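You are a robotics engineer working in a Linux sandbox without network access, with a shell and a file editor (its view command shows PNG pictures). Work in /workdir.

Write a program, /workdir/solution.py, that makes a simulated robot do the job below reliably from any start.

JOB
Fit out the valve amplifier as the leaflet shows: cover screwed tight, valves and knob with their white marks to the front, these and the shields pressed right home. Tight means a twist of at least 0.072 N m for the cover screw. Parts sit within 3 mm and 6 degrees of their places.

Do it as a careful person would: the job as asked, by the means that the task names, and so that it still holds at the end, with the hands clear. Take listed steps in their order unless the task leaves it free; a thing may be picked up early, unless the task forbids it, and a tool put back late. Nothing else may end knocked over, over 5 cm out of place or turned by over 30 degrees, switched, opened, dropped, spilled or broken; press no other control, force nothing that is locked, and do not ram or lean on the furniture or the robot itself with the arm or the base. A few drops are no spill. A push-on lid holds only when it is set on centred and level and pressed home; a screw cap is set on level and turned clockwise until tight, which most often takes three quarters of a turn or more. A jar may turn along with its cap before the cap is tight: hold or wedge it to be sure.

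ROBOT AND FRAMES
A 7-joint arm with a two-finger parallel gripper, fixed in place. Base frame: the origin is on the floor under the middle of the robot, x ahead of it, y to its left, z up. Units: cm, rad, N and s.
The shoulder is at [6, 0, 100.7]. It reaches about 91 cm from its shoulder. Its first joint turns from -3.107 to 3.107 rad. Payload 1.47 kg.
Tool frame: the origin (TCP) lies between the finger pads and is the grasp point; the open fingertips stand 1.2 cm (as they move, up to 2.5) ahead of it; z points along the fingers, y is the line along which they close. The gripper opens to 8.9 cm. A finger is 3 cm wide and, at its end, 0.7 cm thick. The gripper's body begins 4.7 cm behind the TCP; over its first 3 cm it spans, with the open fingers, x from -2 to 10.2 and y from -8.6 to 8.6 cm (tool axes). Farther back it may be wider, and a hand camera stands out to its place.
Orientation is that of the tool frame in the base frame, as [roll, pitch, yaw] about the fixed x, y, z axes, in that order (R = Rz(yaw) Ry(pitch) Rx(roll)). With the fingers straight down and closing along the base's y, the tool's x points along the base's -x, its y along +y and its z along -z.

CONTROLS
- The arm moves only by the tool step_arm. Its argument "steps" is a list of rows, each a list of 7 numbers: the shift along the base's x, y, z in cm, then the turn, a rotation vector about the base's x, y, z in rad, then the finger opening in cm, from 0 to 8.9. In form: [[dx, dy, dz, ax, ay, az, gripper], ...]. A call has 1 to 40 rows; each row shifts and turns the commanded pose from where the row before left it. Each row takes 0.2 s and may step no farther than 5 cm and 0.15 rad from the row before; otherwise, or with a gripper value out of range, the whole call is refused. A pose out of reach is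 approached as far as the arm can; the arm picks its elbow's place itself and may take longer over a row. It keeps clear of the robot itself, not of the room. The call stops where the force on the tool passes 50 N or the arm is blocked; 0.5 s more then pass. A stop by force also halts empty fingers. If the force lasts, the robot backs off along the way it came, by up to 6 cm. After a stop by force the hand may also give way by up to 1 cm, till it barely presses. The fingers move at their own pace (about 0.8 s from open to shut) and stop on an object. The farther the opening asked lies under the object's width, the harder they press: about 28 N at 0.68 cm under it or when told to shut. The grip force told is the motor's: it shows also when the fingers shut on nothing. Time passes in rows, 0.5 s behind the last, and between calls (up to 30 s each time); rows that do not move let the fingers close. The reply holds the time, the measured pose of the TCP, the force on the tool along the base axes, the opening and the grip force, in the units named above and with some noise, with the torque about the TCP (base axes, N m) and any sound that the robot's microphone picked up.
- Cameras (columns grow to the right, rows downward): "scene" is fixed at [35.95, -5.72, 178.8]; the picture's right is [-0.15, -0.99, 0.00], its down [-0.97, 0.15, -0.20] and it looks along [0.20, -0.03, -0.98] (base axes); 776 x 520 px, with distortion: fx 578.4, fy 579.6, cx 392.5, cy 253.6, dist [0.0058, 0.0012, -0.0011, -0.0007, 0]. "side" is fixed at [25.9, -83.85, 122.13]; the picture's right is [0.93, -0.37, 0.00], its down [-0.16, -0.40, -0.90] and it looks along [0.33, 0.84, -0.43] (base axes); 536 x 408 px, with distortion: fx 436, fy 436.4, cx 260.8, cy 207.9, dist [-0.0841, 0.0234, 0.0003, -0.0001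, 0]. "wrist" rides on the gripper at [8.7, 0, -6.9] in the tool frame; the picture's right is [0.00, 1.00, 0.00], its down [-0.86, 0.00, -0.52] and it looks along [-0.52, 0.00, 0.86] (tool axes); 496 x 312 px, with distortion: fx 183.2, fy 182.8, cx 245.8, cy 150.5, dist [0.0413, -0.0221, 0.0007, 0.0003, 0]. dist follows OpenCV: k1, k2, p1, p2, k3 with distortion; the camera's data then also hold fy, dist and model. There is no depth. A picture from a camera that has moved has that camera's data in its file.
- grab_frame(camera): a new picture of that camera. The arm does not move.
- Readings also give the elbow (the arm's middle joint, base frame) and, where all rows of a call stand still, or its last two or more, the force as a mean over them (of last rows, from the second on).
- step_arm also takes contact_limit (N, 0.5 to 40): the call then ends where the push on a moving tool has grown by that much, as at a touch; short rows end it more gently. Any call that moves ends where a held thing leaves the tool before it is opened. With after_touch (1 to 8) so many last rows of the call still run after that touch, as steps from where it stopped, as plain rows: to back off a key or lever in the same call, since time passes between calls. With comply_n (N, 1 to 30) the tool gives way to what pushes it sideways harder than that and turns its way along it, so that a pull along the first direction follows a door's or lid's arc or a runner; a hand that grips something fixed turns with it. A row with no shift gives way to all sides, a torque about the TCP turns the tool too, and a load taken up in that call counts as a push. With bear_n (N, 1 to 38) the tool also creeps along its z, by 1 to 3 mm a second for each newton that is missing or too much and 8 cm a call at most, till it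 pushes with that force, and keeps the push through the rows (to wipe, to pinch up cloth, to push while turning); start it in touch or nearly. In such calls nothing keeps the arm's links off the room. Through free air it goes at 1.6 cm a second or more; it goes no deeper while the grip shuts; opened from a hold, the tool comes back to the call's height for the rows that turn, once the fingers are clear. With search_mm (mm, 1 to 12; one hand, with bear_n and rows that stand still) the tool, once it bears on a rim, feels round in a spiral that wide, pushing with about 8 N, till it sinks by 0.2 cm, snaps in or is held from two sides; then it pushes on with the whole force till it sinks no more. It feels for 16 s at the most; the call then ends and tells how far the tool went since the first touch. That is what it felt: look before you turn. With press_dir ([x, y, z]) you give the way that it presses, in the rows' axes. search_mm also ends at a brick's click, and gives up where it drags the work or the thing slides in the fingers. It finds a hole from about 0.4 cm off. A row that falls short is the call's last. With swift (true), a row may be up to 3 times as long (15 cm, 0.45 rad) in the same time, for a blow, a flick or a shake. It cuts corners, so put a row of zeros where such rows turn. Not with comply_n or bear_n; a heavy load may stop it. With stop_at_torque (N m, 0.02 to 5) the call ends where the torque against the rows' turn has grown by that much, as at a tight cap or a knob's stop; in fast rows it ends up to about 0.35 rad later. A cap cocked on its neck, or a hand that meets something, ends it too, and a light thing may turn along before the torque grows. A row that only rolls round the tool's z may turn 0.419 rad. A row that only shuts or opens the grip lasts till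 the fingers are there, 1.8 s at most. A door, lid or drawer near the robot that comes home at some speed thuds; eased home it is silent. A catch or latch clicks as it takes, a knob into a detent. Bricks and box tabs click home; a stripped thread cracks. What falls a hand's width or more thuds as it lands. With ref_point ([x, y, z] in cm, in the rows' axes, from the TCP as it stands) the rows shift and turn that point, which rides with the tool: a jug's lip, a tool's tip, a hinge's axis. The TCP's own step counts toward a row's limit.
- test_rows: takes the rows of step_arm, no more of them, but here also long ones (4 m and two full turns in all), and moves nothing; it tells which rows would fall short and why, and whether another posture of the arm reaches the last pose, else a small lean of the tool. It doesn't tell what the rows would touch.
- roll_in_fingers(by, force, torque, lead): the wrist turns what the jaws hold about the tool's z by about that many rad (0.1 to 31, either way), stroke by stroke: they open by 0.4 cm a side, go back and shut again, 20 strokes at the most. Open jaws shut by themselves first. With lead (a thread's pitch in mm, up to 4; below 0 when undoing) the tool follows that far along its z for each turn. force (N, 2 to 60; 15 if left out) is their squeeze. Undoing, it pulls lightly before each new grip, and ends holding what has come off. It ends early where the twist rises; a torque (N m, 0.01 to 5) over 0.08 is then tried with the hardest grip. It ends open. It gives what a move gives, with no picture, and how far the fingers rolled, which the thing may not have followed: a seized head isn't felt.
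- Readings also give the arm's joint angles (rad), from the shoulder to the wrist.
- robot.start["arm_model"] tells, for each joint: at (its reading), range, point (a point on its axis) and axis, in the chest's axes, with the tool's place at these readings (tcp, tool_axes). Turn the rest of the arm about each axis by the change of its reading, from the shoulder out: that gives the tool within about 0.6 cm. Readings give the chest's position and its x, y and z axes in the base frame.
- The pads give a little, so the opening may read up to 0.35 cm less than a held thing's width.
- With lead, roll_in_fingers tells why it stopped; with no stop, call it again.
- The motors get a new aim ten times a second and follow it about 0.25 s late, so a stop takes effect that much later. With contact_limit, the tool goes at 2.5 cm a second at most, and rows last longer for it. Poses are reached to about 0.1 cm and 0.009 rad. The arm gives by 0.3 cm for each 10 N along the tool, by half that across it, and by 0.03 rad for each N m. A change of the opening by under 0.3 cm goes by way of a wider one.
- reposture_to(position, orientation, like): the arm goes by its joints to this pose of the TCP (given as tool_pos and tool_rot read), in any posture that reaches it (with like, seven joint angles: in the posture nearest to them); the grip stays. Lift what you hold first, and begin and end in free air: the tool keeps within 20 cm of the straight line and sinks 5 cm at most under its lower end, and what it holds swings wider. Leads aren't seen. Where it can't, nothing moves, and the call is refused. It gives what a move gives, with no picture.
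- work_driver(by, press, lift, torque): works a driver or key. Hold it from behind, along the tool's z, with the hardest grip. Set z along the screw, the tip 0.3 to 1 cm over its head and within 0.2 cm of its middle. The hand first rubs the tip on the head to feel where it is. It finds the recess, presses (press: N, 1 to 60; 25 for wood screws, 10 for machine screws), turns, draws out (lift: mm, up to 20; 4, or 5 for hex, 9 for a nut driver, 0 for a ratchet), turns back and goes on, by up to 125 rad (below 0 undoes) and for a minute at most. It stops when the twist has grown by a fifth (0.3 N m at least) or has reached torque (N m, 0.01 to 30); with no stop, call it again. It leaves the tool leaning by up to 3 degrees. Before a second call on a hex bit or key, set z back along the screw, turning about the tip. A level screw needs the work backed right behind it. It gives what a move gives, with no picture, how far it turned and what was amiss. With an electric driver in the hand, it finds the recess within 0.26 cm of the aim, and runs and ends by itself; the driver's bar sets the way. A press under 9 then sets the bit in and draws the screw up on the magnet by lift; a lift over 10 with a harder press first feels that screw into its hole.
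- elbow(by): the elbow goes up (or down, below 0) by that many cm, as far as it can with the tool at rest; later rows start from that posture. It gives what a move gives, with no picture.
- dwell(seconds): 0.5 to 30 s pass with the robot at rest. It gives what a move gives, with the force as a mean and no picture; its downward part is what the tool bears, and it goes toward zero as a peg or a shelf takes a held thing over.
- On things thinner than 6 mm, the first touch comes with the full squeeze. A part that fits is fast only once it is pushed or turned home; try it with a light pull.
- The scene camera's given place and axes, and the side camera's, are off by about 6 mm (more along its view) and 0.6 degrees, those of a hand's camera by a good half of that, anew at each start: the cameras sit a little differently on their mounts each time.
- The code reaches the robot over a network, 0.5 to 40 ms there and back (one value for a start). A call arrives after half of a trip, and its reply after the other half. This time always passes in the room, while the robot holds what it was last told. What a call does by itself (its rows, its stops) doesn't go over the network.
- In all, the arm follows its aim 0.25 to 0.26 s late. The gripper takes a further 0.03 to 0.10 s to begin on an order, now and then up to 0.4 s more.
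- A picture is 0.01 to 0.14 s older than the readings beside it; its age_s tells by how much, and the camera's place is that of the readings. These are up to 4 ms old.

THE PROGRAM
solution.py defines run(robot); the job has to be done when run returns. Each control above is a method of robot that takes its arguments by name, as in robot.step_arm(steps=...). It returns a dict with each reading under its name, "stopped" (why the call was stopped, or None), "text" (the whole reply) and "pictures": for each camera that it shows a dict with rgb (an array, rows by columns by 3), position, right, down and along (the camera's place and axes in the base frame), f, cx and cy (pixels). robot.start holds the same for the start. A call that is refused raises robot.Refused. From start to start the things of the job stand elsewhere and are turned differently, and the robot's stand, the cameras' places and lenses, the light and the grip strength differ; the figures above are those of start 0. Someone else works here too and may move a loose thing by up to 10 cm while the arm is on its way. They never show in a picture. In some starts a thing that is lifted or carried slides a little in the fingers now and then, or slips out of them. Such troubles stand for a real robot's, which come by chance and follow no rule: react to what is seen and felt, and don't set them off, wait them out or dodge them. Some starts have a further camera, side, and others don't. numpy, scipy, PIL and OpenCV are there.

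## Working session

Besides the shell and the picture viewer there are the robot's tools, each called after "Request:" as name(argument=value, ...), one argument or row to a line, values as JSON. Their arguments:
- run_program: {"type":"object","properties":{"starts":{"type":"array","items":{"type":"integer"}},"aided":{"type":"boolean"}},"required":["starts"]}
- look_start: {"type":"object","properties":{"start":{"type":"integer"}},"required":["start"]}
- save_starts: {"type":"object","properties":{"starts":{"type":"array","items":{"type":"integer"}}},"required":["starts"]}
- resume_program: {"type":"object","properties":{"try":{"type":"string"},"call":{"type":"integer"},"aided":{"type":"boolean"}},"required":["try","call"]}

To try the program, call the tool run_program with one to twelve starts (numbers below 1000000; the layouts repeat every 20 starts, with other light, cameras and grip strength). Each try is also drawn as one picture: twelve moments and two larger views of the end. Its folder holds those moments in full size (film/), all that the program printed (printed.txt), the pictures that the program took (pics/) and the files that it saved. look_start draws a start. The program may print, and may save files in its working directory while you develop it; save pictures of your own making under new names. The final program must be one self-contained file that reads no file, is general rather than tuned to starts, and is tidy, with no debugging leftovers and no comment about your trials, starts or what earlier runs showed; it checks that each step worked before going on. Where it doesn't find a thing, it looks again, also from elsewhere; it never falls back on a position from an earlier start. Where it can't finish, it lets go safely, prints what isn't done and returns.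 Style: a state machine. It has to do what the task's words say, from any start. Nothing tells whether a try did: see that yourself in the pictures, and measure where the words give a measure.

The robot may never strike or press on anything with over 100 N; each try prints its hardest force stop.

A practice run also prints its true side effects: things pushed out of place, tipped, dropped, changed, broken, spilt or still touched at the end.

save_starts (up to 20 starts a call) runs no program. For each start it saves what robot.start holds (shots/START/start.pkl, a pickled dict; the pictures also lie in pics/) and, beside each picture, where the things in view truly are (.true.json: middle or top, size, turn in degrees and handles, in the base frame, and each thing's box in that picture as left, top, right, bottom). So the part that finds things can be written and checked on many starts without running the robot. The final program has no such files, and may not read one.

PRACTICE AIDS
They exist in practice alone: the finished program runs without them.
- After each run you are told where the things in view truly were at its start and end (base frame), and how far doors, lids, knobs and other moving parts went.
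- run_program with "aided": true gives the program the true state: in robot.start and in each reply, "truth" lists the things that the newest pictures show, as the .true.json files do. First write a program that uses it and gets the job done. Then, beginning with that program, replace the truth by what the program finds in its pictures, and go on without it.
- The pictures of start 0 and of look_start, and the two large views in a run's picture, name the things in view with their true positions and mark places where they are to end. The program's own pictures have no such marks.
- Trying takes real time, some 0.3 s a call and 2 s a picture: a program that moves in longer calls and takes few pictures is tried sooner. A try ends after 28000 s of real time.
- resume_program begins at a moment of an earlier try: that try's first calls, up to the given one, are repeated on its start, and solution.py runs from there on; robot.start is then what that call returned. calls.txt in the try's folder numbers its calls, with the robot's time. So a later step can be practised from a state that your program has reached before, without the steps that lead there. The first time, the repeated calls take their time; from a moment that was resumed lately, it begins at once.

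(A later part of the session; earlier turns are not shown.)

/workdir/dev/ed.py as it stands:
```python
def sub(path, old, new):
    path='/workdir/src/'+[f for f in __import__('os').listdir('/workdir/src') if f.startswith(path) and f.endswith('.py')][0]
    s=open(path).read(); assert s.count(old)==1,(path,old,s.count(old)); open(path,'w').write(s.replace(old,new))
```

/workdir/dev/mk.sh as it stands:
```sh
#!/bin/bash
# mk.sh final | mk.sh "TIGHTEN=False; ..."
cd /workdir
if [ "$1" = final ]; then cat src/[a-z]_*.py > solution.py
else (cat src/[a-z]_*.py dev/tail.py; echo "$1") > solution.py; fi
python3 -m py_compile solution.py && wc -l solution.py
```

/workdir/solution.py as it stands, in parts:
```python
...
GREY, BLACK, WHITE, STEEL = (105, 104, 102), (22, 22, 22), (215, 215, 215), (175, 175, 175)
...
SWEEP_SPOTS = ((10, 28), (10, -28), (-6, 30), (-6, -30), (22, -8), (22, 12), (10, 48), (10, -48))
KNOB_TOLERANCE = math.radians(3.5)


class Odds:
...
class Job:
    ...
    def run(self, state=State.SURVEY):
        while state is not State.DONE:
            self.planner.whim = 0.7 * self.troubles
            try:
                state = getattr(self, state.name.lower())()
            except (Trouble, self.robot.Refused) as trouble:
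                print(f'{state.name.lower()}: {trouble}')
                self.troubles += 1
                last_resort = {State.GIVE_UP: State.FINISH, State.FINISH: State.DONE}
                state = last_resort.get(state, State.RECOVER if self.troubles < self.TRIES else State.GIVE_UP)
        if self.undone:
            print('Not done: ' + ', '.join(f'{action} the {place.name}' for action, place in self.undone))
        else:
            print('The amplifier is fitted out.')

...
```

```bash
cd /workdir; cat src/e_arm.py; cat dev/x18.py
```

```text
# ------------------------------------------------------------------------------------------------ arm and eyes

CHASSIS_FIT = 0.62      # with most of its landmarks hidden, the chassis fits nearly this well in wrong places
BODY_EDGE = 0.69        # slope of the hand camera's line of sight past the gripper's body


class Arm:
    """The robot's controls in terms of hand poses."""

    def __init__(self, robot):
        self.robot, self.opening = robot, min(robot.start['finger_gap'], 8.9)
        self.snapped = False        # whether the part in work has been heard to snap home
        self.note(robot.start)

    def note(self, reply):
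        self.reply, self.gap, self.joints = reply, reply['finger_gap'], np.array(reply['joint angles'])
        self.position = np.array(reply['tool_pos'], float)
        self.axes = Rotation.from_euler('xyz', reply['tool_rot']).as_matrix()
        heard = reply.get('text', '').partition('heard')[2].partition('\n')[0]
        if 'snap' in heard or 'pop' in heard:
            self.snapped = heard.rfind('snap') > heard.rfind('pop')

    @property
    def pose(self):
        return np.r_[self.position, math.atan2(self.axes[0, 1], -self.axes[1, 1]), math.atan2(self.axes[2, 0], -self.axes[2, 2])]

    @property
    def load(self):
        """The force that pushes the hand up."""
        return self.reply.get('mean force', self.reply['force'])[2]

    def at(self, point):
        """Where a point of the tool frame is."""
        return self.position + self.axes @ point

    def step(self, rows, **options):
        """Run rows of shifts and turns; tells whether they all ran."""
        for first in range(0, len(rows), 40):
            steps = [[*map(float, row), float(self.opening)] for row in rows[first:first + 40]]
            self.note(self.robot.step_arm(steps=steps, **options))
            if self.reply['stopped'] or 'out of reach' in self.reply['text']:
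                return False
        return True

    def nudge(self, shift, turn=(0.0, 0.0, 0.0)):
        """Shift the hand a little, and rest while the force is read."""
        self.step([np.r_[shift, turn], np.zeros(6), np.zeros(6)])

    def give_way(self, shift, point=None):
        """Nudge the hand, and let it yield to a push from the side; and to a torque about a point of the tool frame."""
        force, turn = np.array(self.reply.get('mean force', self.reply['force'])), np.zeros(3)
        if point is not None:
            lever = self.axes @ point
            turn = np.clip(0.05 * (self.reply['moment'] - np.cross(lever / 100, force)), -0.012, 0.012)
            shift = shift - np.cross(turn, lever)
        self.nudge(shift + np.clip(0.02 * force, -0.08, 0.08) * [1, 1, 0], turn)

    def rows_through(self, poses):
        turns = Rotation.from_matrix([self.axes, *tool_axes(poses[:, 3], poses[:, 4])])
        return np.c_[np.diff(np.vstack([self.position, poses[:, :3]]), axis=0), (turns[1:] * turns[:-1].inv()).as_rotvec()]

    def follow(self, poses):
        """Go through the poses of a planned path and come to rest; tells whether it got there."""
        return self.step(np.r_[self.rows_through(poses), np.zeros((1, 6))])

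    def line(self, pose, pace=0.5, touch=None):
        """Go straight to a pose, by pace for each row; tells whether it got there without a touch."""
        whole = self.rows_through(pose[None])[0]
        count = math.ceil(max(np.linalg.norm(whole[:3]) / pace, np.linalg.norm(whole[3:]) / 0.06, 1))
        return self.step([whole / count] * count, **({'contact_limit': touch} if touch else {}))

    def align(self, pose, point, tolerance=0.05):
        """Nudge the hand until a point of the tool frame lies where it would at this pose.

        The joints move in small jumps, so the tolerance is eased from try to try."""
        axes = tool_axes(*pose[3:])
        for attempt in range(12):
            miss = pose[:3] + axes @ point - self.at(point)
            turn = Rotation.from_matrix(axes @ self.axes.T).as_rotvec()
            turn *= np.linalg.norm(turn) > 0.007 + 0.001 * attempt
            if np.linalg.norm(miss * [1, 1, 0.4]) < tolerance + 0.004 * attempt and not turn.any():
                return
            row = (0.6 if attempt else 0.9) * np.r_[miss - np.cross(turn, self.axes @ point), turn]
            self.step([row / max(np.linalg.norm(row[:3]), np.linalg.norm(row[3:]) / 0.06, 1.0)])

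    def fingers(self, opening):
        self.opening = float(np.clip(opening, 0.0, 8.9))
        self.step(np.zeros((1, 6)))

    def bear(self, force, rows=8, slide=(0.0, 0.0)):
        """Press straight down with a force, sliding sideways in all but the last four rows."""
        steps = np.zeros((rows, 6))
        steps[:-4, :2] = np.divide(slide, rows - 4)
        self.step(steps, bear_n=force, press_dir=DOWN.tolist())

    def feel_round(self):
        """Bear on a rim and spiral until what is held sinks in."""
        self.step(np.zeros((4, 6)), bear_n=5.0, search_mm=5.0, press_dir=DOWN.tolist())

    def run_screwdriver(self):
        """Press on the screwdriver, which then runs, for some seconds; tells whether the twist has reached its mark.

        The hand creeps round with the bit, as the stop by torque needs a turn to measure against."""
        self.step([[0, 0, 0, 0, 0, -0.004]] * 25, bear_n=8.0, press_dir=DOWN.tolist(), stop_at_torque=SCREW_TWIST)
        return 'torque grew' in (self.reply['stopped'] or '') or abs(self.reply['moment'][2]) > 1.5 * SCREW_TWIST

    def reposture(self, joints):
        """Take the posture nearest to these joint angles, by small stages so that the tool stays where it is."""
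        pose = {'position': self.position.tolist(), 'orientation': Rotation.from_matrix(self.axes).as_euler('xyz').tolist()}
        for left in range(math.ceil(np.abs(joints - self.joints).max() / 0.4), 0, -1):
            self.note(self.robot.reposture_to(like=(self.joints + (joints - self.joints) / left).tolist(), **pose))
            if self.reply['stopped']:
                raise Trouble(f"the arm was stopped as it raised its elbow: {self.reply['stopped']}")


class Eyes:
    """Takes pictures and finds the things of the job in them."""

    def __init__(self, robot, arm, world):
        self.robot, self.arm, self.world = robot, arm, world
        self.mount = np.zeros(6)
        self.first = None           # the fixed camera's picture from before the work, with its true place and axes

    def hand(self):
        spheres = hand_spheres(self.arm.gap)
        picture = Picture(self.robot.grab_frame(camera='wrist')['pictures']['wrist'], self.arm.at(CAMERA_IN_TOOL), self.mount)
        self.mask(picture, spheres[spheres[:, 2] > -6.0])
        picture.free[round(picture.centre[1] + BODY_EDGE * picture.focal[1]):] = 0
        return picture

    def mask(self, picture, spheres):
        """Leave out of a picture what these spheres of the tool frame hide."""
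        picture.mask_out(self.arm.position + spheres[:, :3] @ self.arm.axes.T, spheres[:, 3] + 0.25)

    def fixed(self):
        """A picture of the fixed camera, less what the arm hides."""
        data = self.robot.grab_frame(camera='scene')['pictures']['scene']
        picture = Picture(data, data['position'])
        if self.first is not None:
            picture.place, picture.axes = self.first.place, self.first.axes
        links = [np.array(self.arm.reply['elbow']), self.arm.at([0.0, 0.0, -30.0]), self.arm.position]
        centres = np.concatenate([np.linspace(a, b, 10) for a, b in zip(links, links[1:])])
        picture.mask_out(centres, np.full(len(centres), 6.0))
        self.mask(picture, hand_spheres(self.arm.gap))
        return picture

    def correct(self, picture):
        """Shift the fixed camera so that it shows the chassis where the hand's camera has measured it."""
        self.first, true = picture, self.world.chassis
        seen = find_chassis(picture, true.foot, 5.0)
        if seen is not None:
            freedoms = np.r_[level_freedoms(0.3, 0.02), [np.r_[3.0 * unit(true.foot - picture.place), 0, 0, 0]]]
            foot, axes, _ = fit_outline(picture, 'chassis', seen.foot, rot_z(seen.yaw), freedoms)
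            turn = rot_z(true.yaw) @ axes.T
            picture.place, picture.axes = true.foot + turn @ (picture.place - foot), turn @ picture.axes

    def novelties(self, picture, part, near, count):
        """Spots where the fixed camera shows edges that it did not show at first, on the scale of a part and near a point."""
        world, size = self.world, KINDS[part].width / 2
        for place in world.fitted:
            picture.mask_thing(world.at_home(place), 0.6)
        new = np.maximum(picture.edges() - 1.3 * cv2.dilate(self.first.edges(), np.ones((3, 3))) - 0.02, 0.0)
        new = np.minimum(new, 0.15) * cv2.erode(picture.free & self.first.free, np.ones((5, 5)))
        scale, (x, y) = picture.focal[0] / (picture.place[2] - world.bench), picture.project(near)
        rows, columns = np.indices(new.shape)
        heat = cv2.GaussianBlur(new, (0, 0), size * scale) / (1 + (np.hypot(columns - x, rows - y) / scale / 15.0) ** 2)
        spots = []
        for _ in range(count):
            pixel = cv2.minMaxLoc(heat)[3]
            cv2.circle(heat, pixel, round((1.5 + 1.5 * size) * scale), 0.0, -1)
            ray = np.linspace(picture.on_level(pixel, world.bench + 14.0), picture.on_level(pixel, world.bench), 71)
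            under = world.ground(ray)
            spots.append(under[np.argmax(ray[:, 2] < under[:, 2] + 1.5 * size)])
        return spots

    def fit_chassis(self, picture, guess):
        """The chassis by those of its landmarks that its parts do not hide."""
        prisms = np.array([thing.prism() for thing in [guess, *(self.world.at_home(place, guess) for place in self.world.fitted)]])
        return fit_thing(picture, guess, 0.8, 0.07, lambda points: is_hidden(points, picture.place, prisms))

    def refind_chassis(self, picture):
        """The chassis near where it was, or None."""
        former = self.world.chassis
        guesses = [former] + [guess for guess in search(picture, 'chassis', former.foot, 14.0, 4)
                              if abs(wrap(guess.yaw - former.yaw)) < 1.0]
        best = max((self.fit_chassis(picture, guess) for guess in guesses), key=lambda thing: thing.score)
        return best if best.score > CHASSIS_FIT else None

    def take_stock(self, picture, centre, half, kinds=('stand', 'other stand', 'rack', 'cover', 'shield', 'block', 'knob')):
        """Find the loose things round centre and bring the world up to date; returns what was found.

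        A thing that is not where one was known must show better than one that is."""
        world, centre, fresh = self.world, np.r_[centre[:2], self.world.bench], []
        for kind in filter(world.wanted, kinds):
            found, known = [], world.of_kind(kind)
            upright = kind in TOOL_COLOURS and (kind, 0) not in world.emptied
            for guess in search_stand(picture, kind, centre, half) if upright else search(picture, kind, centre, half, 5):
                if guess.score > 0.25 and world.is_free(guess, fresh):
                    former = min(known, key=lambda other: math.dist(other.foot, guess.foot), default=None)
                    moved = math.inf if former is None else math.dist(former.foot, guess.foot)
                    thing = self.verify(picture, guess, former)
                    if thing.score > (0.5 if moved < 3.0 else 0.56 if world.lacks(kind) else 0.62 if moved < 13.0 else 1.0):
                        found.append(thing)
            found = distinct(found)[:world.wanted(kind)]
            world.merge(kind, found, picture)
            fresh += found
        return fresh

    def verify(self, picture, guess, former):
        """Fit a match by its edges, and check it by what only the real thing has."""
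        thing = fit_thing(picture, guess, 0.8, 0.1 * (KINDS[guess.kind].half[0] > 0))
        if thing.kind == 'rack':
            valves = [fit_thing(picture, valve, 0.3).score for valve in self.world.contents(thing)]
            thing.score = 0.5 * thing.score + 0.5 * np.mean([score for score in valves if score] or [thing.score])
        elif thing.kind == 'shield':
            thing.score = 0.5 * (thing.score + guess.score)
        elif thing.kind == 'knob':
            mark, clarity = find_mark(picture, 'knob', thing.foot, np.eye(3))
            thing.yaw, thing.score = mark, thing.score * (clarity > 0.25)
        elif thing.kind in HOLES and former is not None and abs(wrap(thing.yaw - former.yaw)) > math.pi / 2:
            thing.yaw = wrap(thing.yaw + math.pi)
        return thing

    def part(self, picture, thing, shift):
        """Measure a part where it stands, and tell whether its mark shows; None if it is not there."""
        found = fit_thing(picture, thing, shift, {'cover': 0.1, 'tool': 0.3}.get(thing.kind, 0.0))
        if found.score < (0.36 if thing.kind == 'shield' else 0.5):     # a shield mirrors the bench
            return None, False
        mark = self.mark(picture, thing.kind, found.foot, np.eye(3))
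        if mark is not None:
            found.yaw = mark
        return found, mark is not None or thing.kind not in MARKED

    @staticmethod
    def mark(picture, kind, foot, axes):
        """Direction of a part's white mark in these axes; None if it has none or it does not show."""
        if kind not in MARKED:
            return None
        mark, clarity = find_mark(picture, kind, foot, axes)
        if clarity < (0.055 if kind == 'driver' else 0.25):
            return None
        return mark + (find_line(picture, foot, axes @ rot_z(mark), 0.3)[0] if kind == 'knob' else 0.0)

    def held(self, picture, hold):
        """How the part sits in the fingers as the picture has it; None if it does not show."""
        arm, kind, turn = self.arm, hold.kind, 0.0
        foot, axes, across = arm.at(hold.foot), arm.axes @ hold.axes(), arm.axes[:, 1]
        along = np.cross(across, axes[:, 2])
        if kind == 'screw' or kind in FALLEN:
            return None
        if kind == 'tool':
            foot, axes, score = fit_screwdriver(picture, foot, axes @ rot_z(-hold.spin))
            score -= 0.3
        elif kind == 'knob':
            # Only its line shows against the dark fingers; a shift of that is taken as a slide along the knob's axis.
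            turn, apparent, score = find_line(picture, foot, axes, 0.9)
            sight = foot + axes[:, 2] * KINDS['knob'].height - picture.place
            foot = foot - axes[:, 2] * ((apparent - foot) @ along) * (sight @ axes[:, 2]) / (sight @ along)
            score -= 0.4
        else:
            freedoms = np.array([np.r_[0.6 * along, 0, 0, 0], np.r_[0.8 * axes[:, 2], 0, 0, 0],
                                 0.1 * np.r_[np.cross(across, foot - arm.position), across]])
            # The cover's slots also match when they are a few off; the tall parts may have slid far down.
            starts = np.outer(np.arange(-3, 4), along) if kind == 'cover' else np.outer((0.0, -1.3, -2.6), axes[:, 2])
            fits = [fit_outline(picture, kind, foot + start, axes, freedoms) for start in starts]
            foot, axes, score = max(fits, key=lambda fit: fit[2] - 0.01 * math.dist(fit[0], foot))
            if kind in VALVES:
                centred = fit_outline(picture, kind, foot, axes, np.c_[[0.2 * across, 0.15 * along], np.zeros((2, 3))])[0]
                turn = self.mark(picture, kind, centred, axes) or 0.0
        upright = arm.axes.T @ axes[:, 2]
        seen = Hold(kind, arm.axes.T @ (foot - arm.position), math.atan2(upright[0], -upright[2]), hold.spin + turn)
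        return seen if score > 0.4 else None
# drop each part once on purpose (often tilted) and let the job recover
def experiment(spy, job):
    arm = job.arm; rng = np.random.default_rng(int(abs(spy.start['pictures']['scene']['position'][0] * 1000)))
    done, carry, give_up = set(), job.carry, job.give_up
    def dropping():
        kind = job.place.kind
        if job.place not in done and kind in DROP:
            done.add(job.place); spy.state = 'drop'
            job.yaw, _ = job.planner.choose_yaw(job.hold, job.place)
            sp = np.r_[hand_spheres(arm.gap), job.hold.spheres()]
            path = job.planner.route(arm.pose, arm.joints[6], job.over(job.place.clear + 2.0), sp, kind)
            k = min(int(rng.integers(2, 10 if kind == 'cover' else 20)), len(path) - 2)
            rows = arm.rows_through(path); shut = arm.opening
            if rng.random() < 0.5:
                arm.step(rows[:k]); job.rise_to(arm.position[2] + 1.0)
                arm.step([np.r_[0, 0, 0.2, arm.axes[:, 1] * 0.08 * rng.choice([-1, 1])]] * int(rng.integers(1, 4)))
                arm.fingers(2.0); at = arm.position
                job.rise_to(job.world.bench + 22); p = arm.pose; p[4] = 0; arm.line(p, pace=2)
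            else:
                steps = [[*map(float, r), float(shut if i < k else KINDS[kind].width + 0.8)] for i, r in enumerate(rows[:k + 5])]
                arm.note(spy.step_arm(steps=steps)); at = path[k + 1, :3]
                arm.opening = KINDS[kind].width + 0.8; job.rise_to(job.world.bench + 20)
            arm.fingers(shut); job.check_grip(at)
        return carry()
    def skip():
        print('SKIPPED', job.place.name)
        if job.holding: return give_up()
        job.lost = None; job.astray = False; job.rise_to(job.world.bench + 22); return job.step_done()
    job.carry, job.give_up = dropping, skip
    job.run()
```

```bash
cd /workdir; cat src/c_see.py
```

```text
# ----------------------------------------------------------------------------------------------------- vision

GREY, BLACK, WHITE, STEEL = (105, 104, 102), (22, 22, 22), (215, 215, 215), (175, 175, 175)
CREAM, WOOD, GREEN, COPPER = (190, 178, 138), (175, 128, 78), (72, 102, 88), (175, 95, 45)
TO_FEATURES = np.array([[1 / 3, 1 / 3, 1 / 3], [0.8, 0.0, -0.8], [-0.8, 1.6, -0.8]], np.float32)
TOOL_COLOURS = {'stand': (28, 62, 150), 'other stand': (200, 150, 20)}
# Radii of a valve's base at its side, foot and neck; radius and height of its silvered cap's rim, and of the disc under that.
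VALVE_LOOKS = {'rectifier': (1.66, 1.58, 1.48, (1.25, 10.5), (1.1, 8.65)), 'driver': (1.51, 1.47, 1.42, (1.02, 8.72), (0.9, 7.2)),
               'power': (1.64, 1.55, 1.45, (1.36, 12.18), (1.38, 10.1))}
SLOTS = np.arange(-3, 4) * 0.7
WALL = 0.2              # thickness of the cover
TOOL_SKIRT = 11.5       # height of the lower edge of the screwdriver's body over its tip


def features(rgb):
    """Log brightness, warmth and greenness: exposure and colour cast only shift them."""
    return cv2.transform(np.log(np.asarray(rgb, np.float32) + 12.0), TO_FEATURES)


class Picture:
    """A camera's picture with its place, which a mount correction (shift and turn in its own axes) amends."""

    def __init__(self, data, place, mount=np.zeros(6)):
        self.rgb = np.asarray(data['rgb'])
        self.focal = np.array([data['f'], data.get('fy', data['f'])])
        self.centre = np.array([data['cx'], data['cy']])
        self.dist = np.array(data.get('dist', np.zeros(5)), float)
        self.given = (np.array(place, float), np.array([data['right'], data['down'], data['along']], float).T)
        self.remount(mount)
        self.features = features(self.rgb)
        sharp, mean = (cv2.GaussianBlur(self.rgb.astype(np.float32), (0, 0), blur) for blur in (0.6, 3.0))
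        self.slopes = [cv2.transform(cv2.Sobel(sharp, -1, *order, scale=1 / 8) / (mean + 12.0), TO_FEATURES)
                       for order in ((1, 0), (0, 1))]
        self.free = np.ones(self.rgb.shape[:2], np.uint8)

    def remount(self, mount):
        place, axes = self.given
        self.place = place + axes @ mount[:3]
        self.axes = axes @ Rotation.from_rotvec(mount[3:]).as_matrix()

    def project(self, points, precision=np.float32):
        """Pixels of points; those that the lens cannot show fall outside the picture."""
        local = (np.asarray(points, float) - self.place) @ self.axes
        depth = np.maximum(local[..., 2], 1e-3)
        x, y = local[..., 0] / depth, local[..., 1] / depth
        r2, (k1, k2, p1, p2) = x * x + y * y, self.dist[:4]
        gain = 1 + r2 * (k1 + k2 * r2)
        pixels = np.stack([x * gain + 2 * p1 * x * y + p2 * (r2 + 2 * x * x),
                           y * gain + p1 * (r2 + 2 * y * y) + 2 * p2 * x * y], -1) * self.focal + self.centre
        return np.where((r2 < 2.9)[..., None], pixels, -50.0).astype(precision)

    def on_level(self, pixel, z):
        """The point at height z that a pixel shows."""
        matrix = np.array([[self.focal[0], 0, self.centre[0]], [0, self.focal[1], self.centre[1]], [0, 0, 1.0]])
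        ray = self.axes @ np.r_[cv2.undistortPoints(np.array([[pixel]], float), matrix, self.dist).ravel(), 1.0]
        return self.place + ray * (z - self.place[2]) / ray[2]

    def mask_out(self, centres, radii):
        """Mark what these spheres of the robot hide."""
        for centre, radius in zip(centres, radii):
            sight = unit(centre - self.place)
            side = unit(np.cross(sight, self.axes[:, 1]))
            rim = self.project([centre + radius * (math.cos(a) * side + math.sin(a) * np.cross(sight, side))
                                for a in np.arange(0, 2 * math.pi, 0.4)])
            rim = rim[rim[:, 0] != -50.0]
            if len(rim) > 2:
                cv2.fillConvexPoly(self.free, np.round(rim).astype(np.int32), 0)

    def mask_thing(self, thing, margin):
        """Mark what a thing hides, and a margin round it."""
        shape = KINDS[thing.kind]
        u, v = np.add(shape.half, shape.radius + margin)
        corners = self.project([thing.point(*corner) for corner in itertools.product((-u, u), (-v, v), (0.0, shape.height))])
        cv2.fillConvexPoly(self.free, cv2.convexHull(np.round(corners).astype(np.int32)), 0)

    def edges(self):
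        return np.sqrt(sum((slope ** 2).sum(2) for slope in self.slopes))

    def sample(self, image, points):
        """Values of an image at points, which are arranged in rows and columns."""
        return cv2.remap(image, self.project(points), None, cv2.INTER_LINEAR)

    def shows(self, points):
        pixels = self.project(np.reshape(points, (1, -1, 3)))
        return cv2.remap(self.free, pixels, None, cv2.INTER_NEAREST).reshape(np.shape(points)[:-1]) > 0

    def plan(self, centre, half, step):
        """The level plane through centre seen from above: columns along x, rows along y; and where it is in view."""
        ticks = np.arange(-round(half / step), round(half / step) + 1) * step
        points = centre + np.stack([*np.meshgrid(ticks, ticks), np.zeros((len(ticks),) * 2)], -1)
        pixels = self.project(points)
        blur = 0.45 * step * self.focal[0] / np.linalg.norm(centre - self.place)
        image = cv2.GaussianBlur(self.features, (0, 0), blur) if blur > 0.5 else self.features
        view, seen = cv2.remap(image, pixels, None, cv2.INTER_LINEAR), cv2.remap(self.free, pixels, None, cv2.INTER_NEAREST) > 0
        view[~seen] = np.median(view[seen], axis=0) if seen.any() else 0.0
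        return view, seen


class Sketch:
    """A small drawing of a thing from above, in its own axes, to be matched with a plan view."""
    FINE = 4

    def __init__(self, half_u, half_v, step, ground):
        self.step, self.count = step, np.array([round(half_u / step), round(half_v / step)])
        columns, rows = (2 * self.count + 1) * self.FINE
        self.canvas = np.full((rows, columns, 3), ground, np.uint8)

    def fill(self, points, colour):
        pixels = (np.asarray(points) / self.step + self.count + 0.5) * self.FINE - 0.5
        cv2.fillConvexPoly(self.canvas, cv2.convexHull(np.round(pixels * 16).astype(np.int32)), colour, cv2.LINE_8, 4)

    def box(self, u, v, half_u, half_v, colour, to=(0.0, 0.0)):
        corners = np.array([(u + a * half_u, v + b * half_v) for a in (-1, 1) for b in (-1, 1)])
        self.fill(np.r_[corners, corners + to], colour)

    def disc(self, u, v, radius, colour, to=(0.0, 0.0)):
        """A disc, drawn out toward another centre where an upright cylinder is seen at a slant."""
        ring = circle(radius, 24)[:, :2] + (u, v)
        self.fill(np.r_[ring, ring + to], colour)

    def template(self):
        small = cv2.resize(self.canvas, tuple(2 * self.count + 1), interpolation=cv2.INTER_AREA)
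        return features(cv2.GaussianBlur(small, (0, 0), 0.6))


def circle(radius, count, z=0.0):
    angles = np.arange(count) * 2 * math.pi / count
    return np.stack([radius * np.cos(angles), radius * np.sin(angles), np.full(count, z)], 1)


def sketch(kind, step, slant, tool=None):
    """The template of a kind and the height that it lies at; slant is how things shift per cm of height over it."""
    slant = np.asarray(slant)
    if kind == 'chassis':
        art = Sketch(11.0, 16.0, step, GREY)
        art.box(0, 0, 10, 15, GREEN)
        for place in PLACES:
            if place.kind in VALVES:
                art.disc(place.u, place.v, 1.6, (150, 148, 140) if place.kind == 'driver' else (200, 195, 175))
        for v in (-11.8, 11.8):
            art.box(*(np.array([6.6, v]) + 3 * slant), 3.0, 3.0, BLACK)
        art.box(*(np.array([6.6, 0.0]) + 3 * slant), 2.2, 1.3, COPPER)
        art.box(*(np.array([6.6, 0.0]) + 4 * slant), 1.1, 2.5, (70, 70, 72))
    elif kind == 'rack':
        art = Sketch(11.7, 7.2, step, GREY)
        art.box(0, 0, 10.5, 6, WOOD)
        for valve, u, v, _ in HOLES[kind]:
            art.disc(u, v, 0.85 * KINDS[valve].radius, (100, 92, 80), slant * (KINDS[valve].height - 3.0))
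    elif kind == 'block':
        art = Sketch(4.8, 2.9, step, GREY)
        art.box(0, 0, 3.6, 1.8, WOOD)
    elif kind in TOOL_COLOURS:
        art = Sketch(8.7, 8.7, step, GREY)
        art.box(0, 0, 5.25, 3.5, (120, 85, 50), -6.5 * slant)
        art.box(0, 0, 5.25, 3.5, WOOD)
        art.disc(0, 0, 0.5, (90, 65, 40))
        if tool is not None:
            art.box(*(4.5 * slant), 2.2, 2.2, tool, 13.5 * slant)
    elif kind == 'cover':
        art = Sketch(5.6, 3.4, step, GREY)
        art.box(0, 0, 5, 2.8, CREAM)
        for u in SLOTS:
            art.box(u, 0, 0.15, 1.7, (45, 42, 35))
        for u in (-3.9, 3.9):
            art.disc(u, 0, 0.3, (60, 55, 45))
    elif kind == 'shield':
        art = Sketch(2.7, 2.7, step, GREY)
        art.disc(0, 0, 2.05, STEEL)
        art.disc(0, 0, 0.9, (70, 70, 70))
    else:
        art = Sketch(2.8, 2.8, step, GREY)
        art.disc(0, 0, 1.35, (32, 32, 32), -1.8 * slant)
    return art.template()


SEARCH = {   # plan step, yaw step in degrees, yaw range in degrees
    'chassis': (0.5, 5, 360), 'rack': (0.4, 5, 360), 'block': (0.25, 6, 180), 'stand': (0.3, 6, 180),
    'other stand': (0.3, 6, 180), 'cover': (0.2, 6, 180), 'shield': (0.2, 1, 1), 'knob': (0.2, 1, 1)}


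def search(picture, kind, centre, half, count=3, colour=None):
    """The best matches of a kind within half of centre, which gives the height that it stands at."""
    step, turn, span = SEARCH[kind]
    shape = KINDS[kind]
    level = np.asarray(centre, float) + UP * shape.height
    view, seen = picture.plan(level, half + step * math.hypot(*sketch(kind, step, np.zeros(2)).shape[:2]) / 2, step)
    size, middle = view.shape[0], (view.shape[0] - 1) / 2
    slant = (level - picture.place)[:2] / (picture.place[2] - level[2]) * (half < 20)
    found, apart = [], min(0.9 * shape.width, 6.0)
    for yaw in np.radians(np.arange(0, span, turn)):
        axes = rot_z(yaw)[:2, :2]
        to_view = np.c_[axes, middle - axes @ [middle, middle]]
        turned = cv2.warpAffine(view, to_view, (size, size), flags=cv2.INTER_LINEAR | cv2.WARP_INVERSE_MAP,
                                borderMode=cv2.BORDER_REPLICATE)
        template = sketch(kind, step, slant @ axes, colour)
        scores = match(turned, template)
        for _ in range(count):
            _, score, _, (column, row) = cv2.minMaxLoc(scores)
            pixel = to_view @ np.r_[peak(scores, row, column) + (np.array(template.shape[1::-1]) - 1) / 2, 1.0]
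            offset = (pixel - middle) * step
            if np.abs(offset).max() <= half and seen[round(pixel[1]), round(pixel[0])]:
                found.append(Thing(kind, np.asarray(centre, float) + np.r_[offset, 0.0], wrap(yaw), score))
            cv2.circle(scores, (column, row), round(apart / step), -1.0, -1)
    best = []
    for thing in sorted(found, key=lambda t: -t.score):
        if all(math.dist(thing.foot, other.foot) > apart or (span > 180 and abs(wrap(thing.yaw - other.yaw)) > 2.0)
               for other in best):
            best.append(thing)
    return best[:count]


def search_stand(picture, kind, centre, half):
    """Matches of a stand with its electric screwdriver, which shows as a large blue or yellow patch."""
    step, stands = 0.4, []
    view, seen = picture.plan(centre + UP * 16.0, half, step)
    warmth = view[..., 1] - np.median(view[..., 1])
    mask = warmth < -0.55 if kind == 'stand' else (warmth > 0.85) & (view[..., 2] > 0.35)
    mask = cv2.morphologyEx((mask & seen).astype(np.uint8), cv2.MORPH_OPEN, np.ones((4, 4), np.uint8))
    _, _, stats, middles = cv2.connectedComponentsWithStats(mask)
    for area, middle in zip(stats[1:, cv2.CC_STAT_AREA] * step ** 2, middles[1:]):
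        if 11.0 < area < 130.0:
            near = centre + np.r_[(middle - (len(view) - 1) / 2) * step, 0.0]
            stands += search(picture, kind, near, 6.0, 1, TOOL_COLOURS[kind])
    return [stand for stand in stands if stand.score > 0.45]


def match(view, template):
    """Normalised correlation, damped where the view has far less contrast than the template."""
    rows, columns = template.shape[:2]
    centred = template - template.mean((0, 1))
    product = cv2.matchTemplate(view - view.mean((0, 1)), centred, cv2.TM_CCORR)
    mean, square = (cv2.blur(image, (columns, rows), anchor=(0, 0))[:product.shape[0], :product.shape[1]]
                    for image in (view, view * view))
    own = float((centred ** 2).sum(2).mean())
    spread = np.maximum((square - mean * mean).sum(2), 0) + 0.04 * own
    return product / (rows * columns * np.sqrt(spread * own))


def peak(scores, row, column):
    """Column and row of a maximum, to a fraction of a pixel."""
    def vertex(line, at):
        if not 0 < at < len(line) - 1:
            return at
        a, b, c = line[at - 1:at + 2]
        return at + float(np.clip((a - c) / min(2 * (a - 2 * b + c), -1e-9), -0.5, 0.5))
    return np.array([vertex(scores[row], column), vertex(scores[:, column], row)])
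```

```bash
cd /workdir; dev/mk.sh final; awk 'length>125{c++} length>130{d++} length>135{e++} END{print c,d,e}' solution.py; python3 - <<'E'
import ast,collections,re
s=open('/workdir/solution.py').read(); t=ast.parse(s)
names=collections.Counter(re.findall(r'[A-Za-z_]\w*',s))
for n in ast.walk(t):
    if isinstance(n,(ast.FunctionDef,ast.ClassDef)) and names[n.name]<2 and names[n.name.upper()]<1: print('def',n.name)
    if isinstance(n,ast.Name) and isinstance(n.ctx,ast.Store) and names[n.id]<2: print('name',n.id,n.lineno)
    if isinstance(n,ast.Attribute) and isinstance(n.ctx,ast.Store) and names[n.attr]<2: print('attr',n.attr,n.lineno)
for f in ast.walk(t):
    if isinstance(f,ast.FunctionDef):
        st={n.id for n in ast.walk(f) if isinstance(n,ast.Name) and isinstance(n.ctx,ast.Store)}|{a.arg for a in f.args.args}
        ld={n.id for n in ast.walk(f) if isinstance(n,ast.Name) and isinstance(n.ctx,ast.Load)}
        u=st-ld-{'_','self','cls'}
        if u: print('unused in',f.name,u)
E
```

```text
2439 solution.py
49 18 3
name WHITE 813
```

```bash
cd /workdir; cat dev/ed.py; python3 - <<'E'
exec(open('dev/ed.py').read())
sub('c', "GREY, BLACK, WHITE, STEEL = (105, 104, 102), (22, 22, 22), (215, 215, 215), (175, 175, 175)", "GREY, BLACK, STEEL = (105, 104, 102), (22, 22, 22), (175, 175, 175)")
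sub('f', """            except (Trouble, self.robot.Refused) as trouble:
""", """            except (Trouble, self.robot.Refused, *FIT_ERRORS) as trouble:
""")
sub('f', """KNOB_TOLERANCE = math.radians(3.5)
""", """KNOB_TOLERANCE = math.radians(3.5)
FIT_ERRORS = (ValueError, IndexError, ArithmeticError, cv2.error)       # what a fit raises on a picture that it can make nothing of
""")
E
dev/mk.sh final; cp solution.py dev/final_063.py; rm -rf src_063; cp -r src src_063
```

```text
def sub(path, old, new):
    path='/workdir/src/'+[f for f in __import__('os').listdir('/workdir/src') if f.startswith(path) and f.endswith('.py')][0]
    s=open(path).read(); assert s.count(old)==1,(path,old,s.count(old)); open(path,'w').write(s.replace(old,new))
2440 solution.py
```

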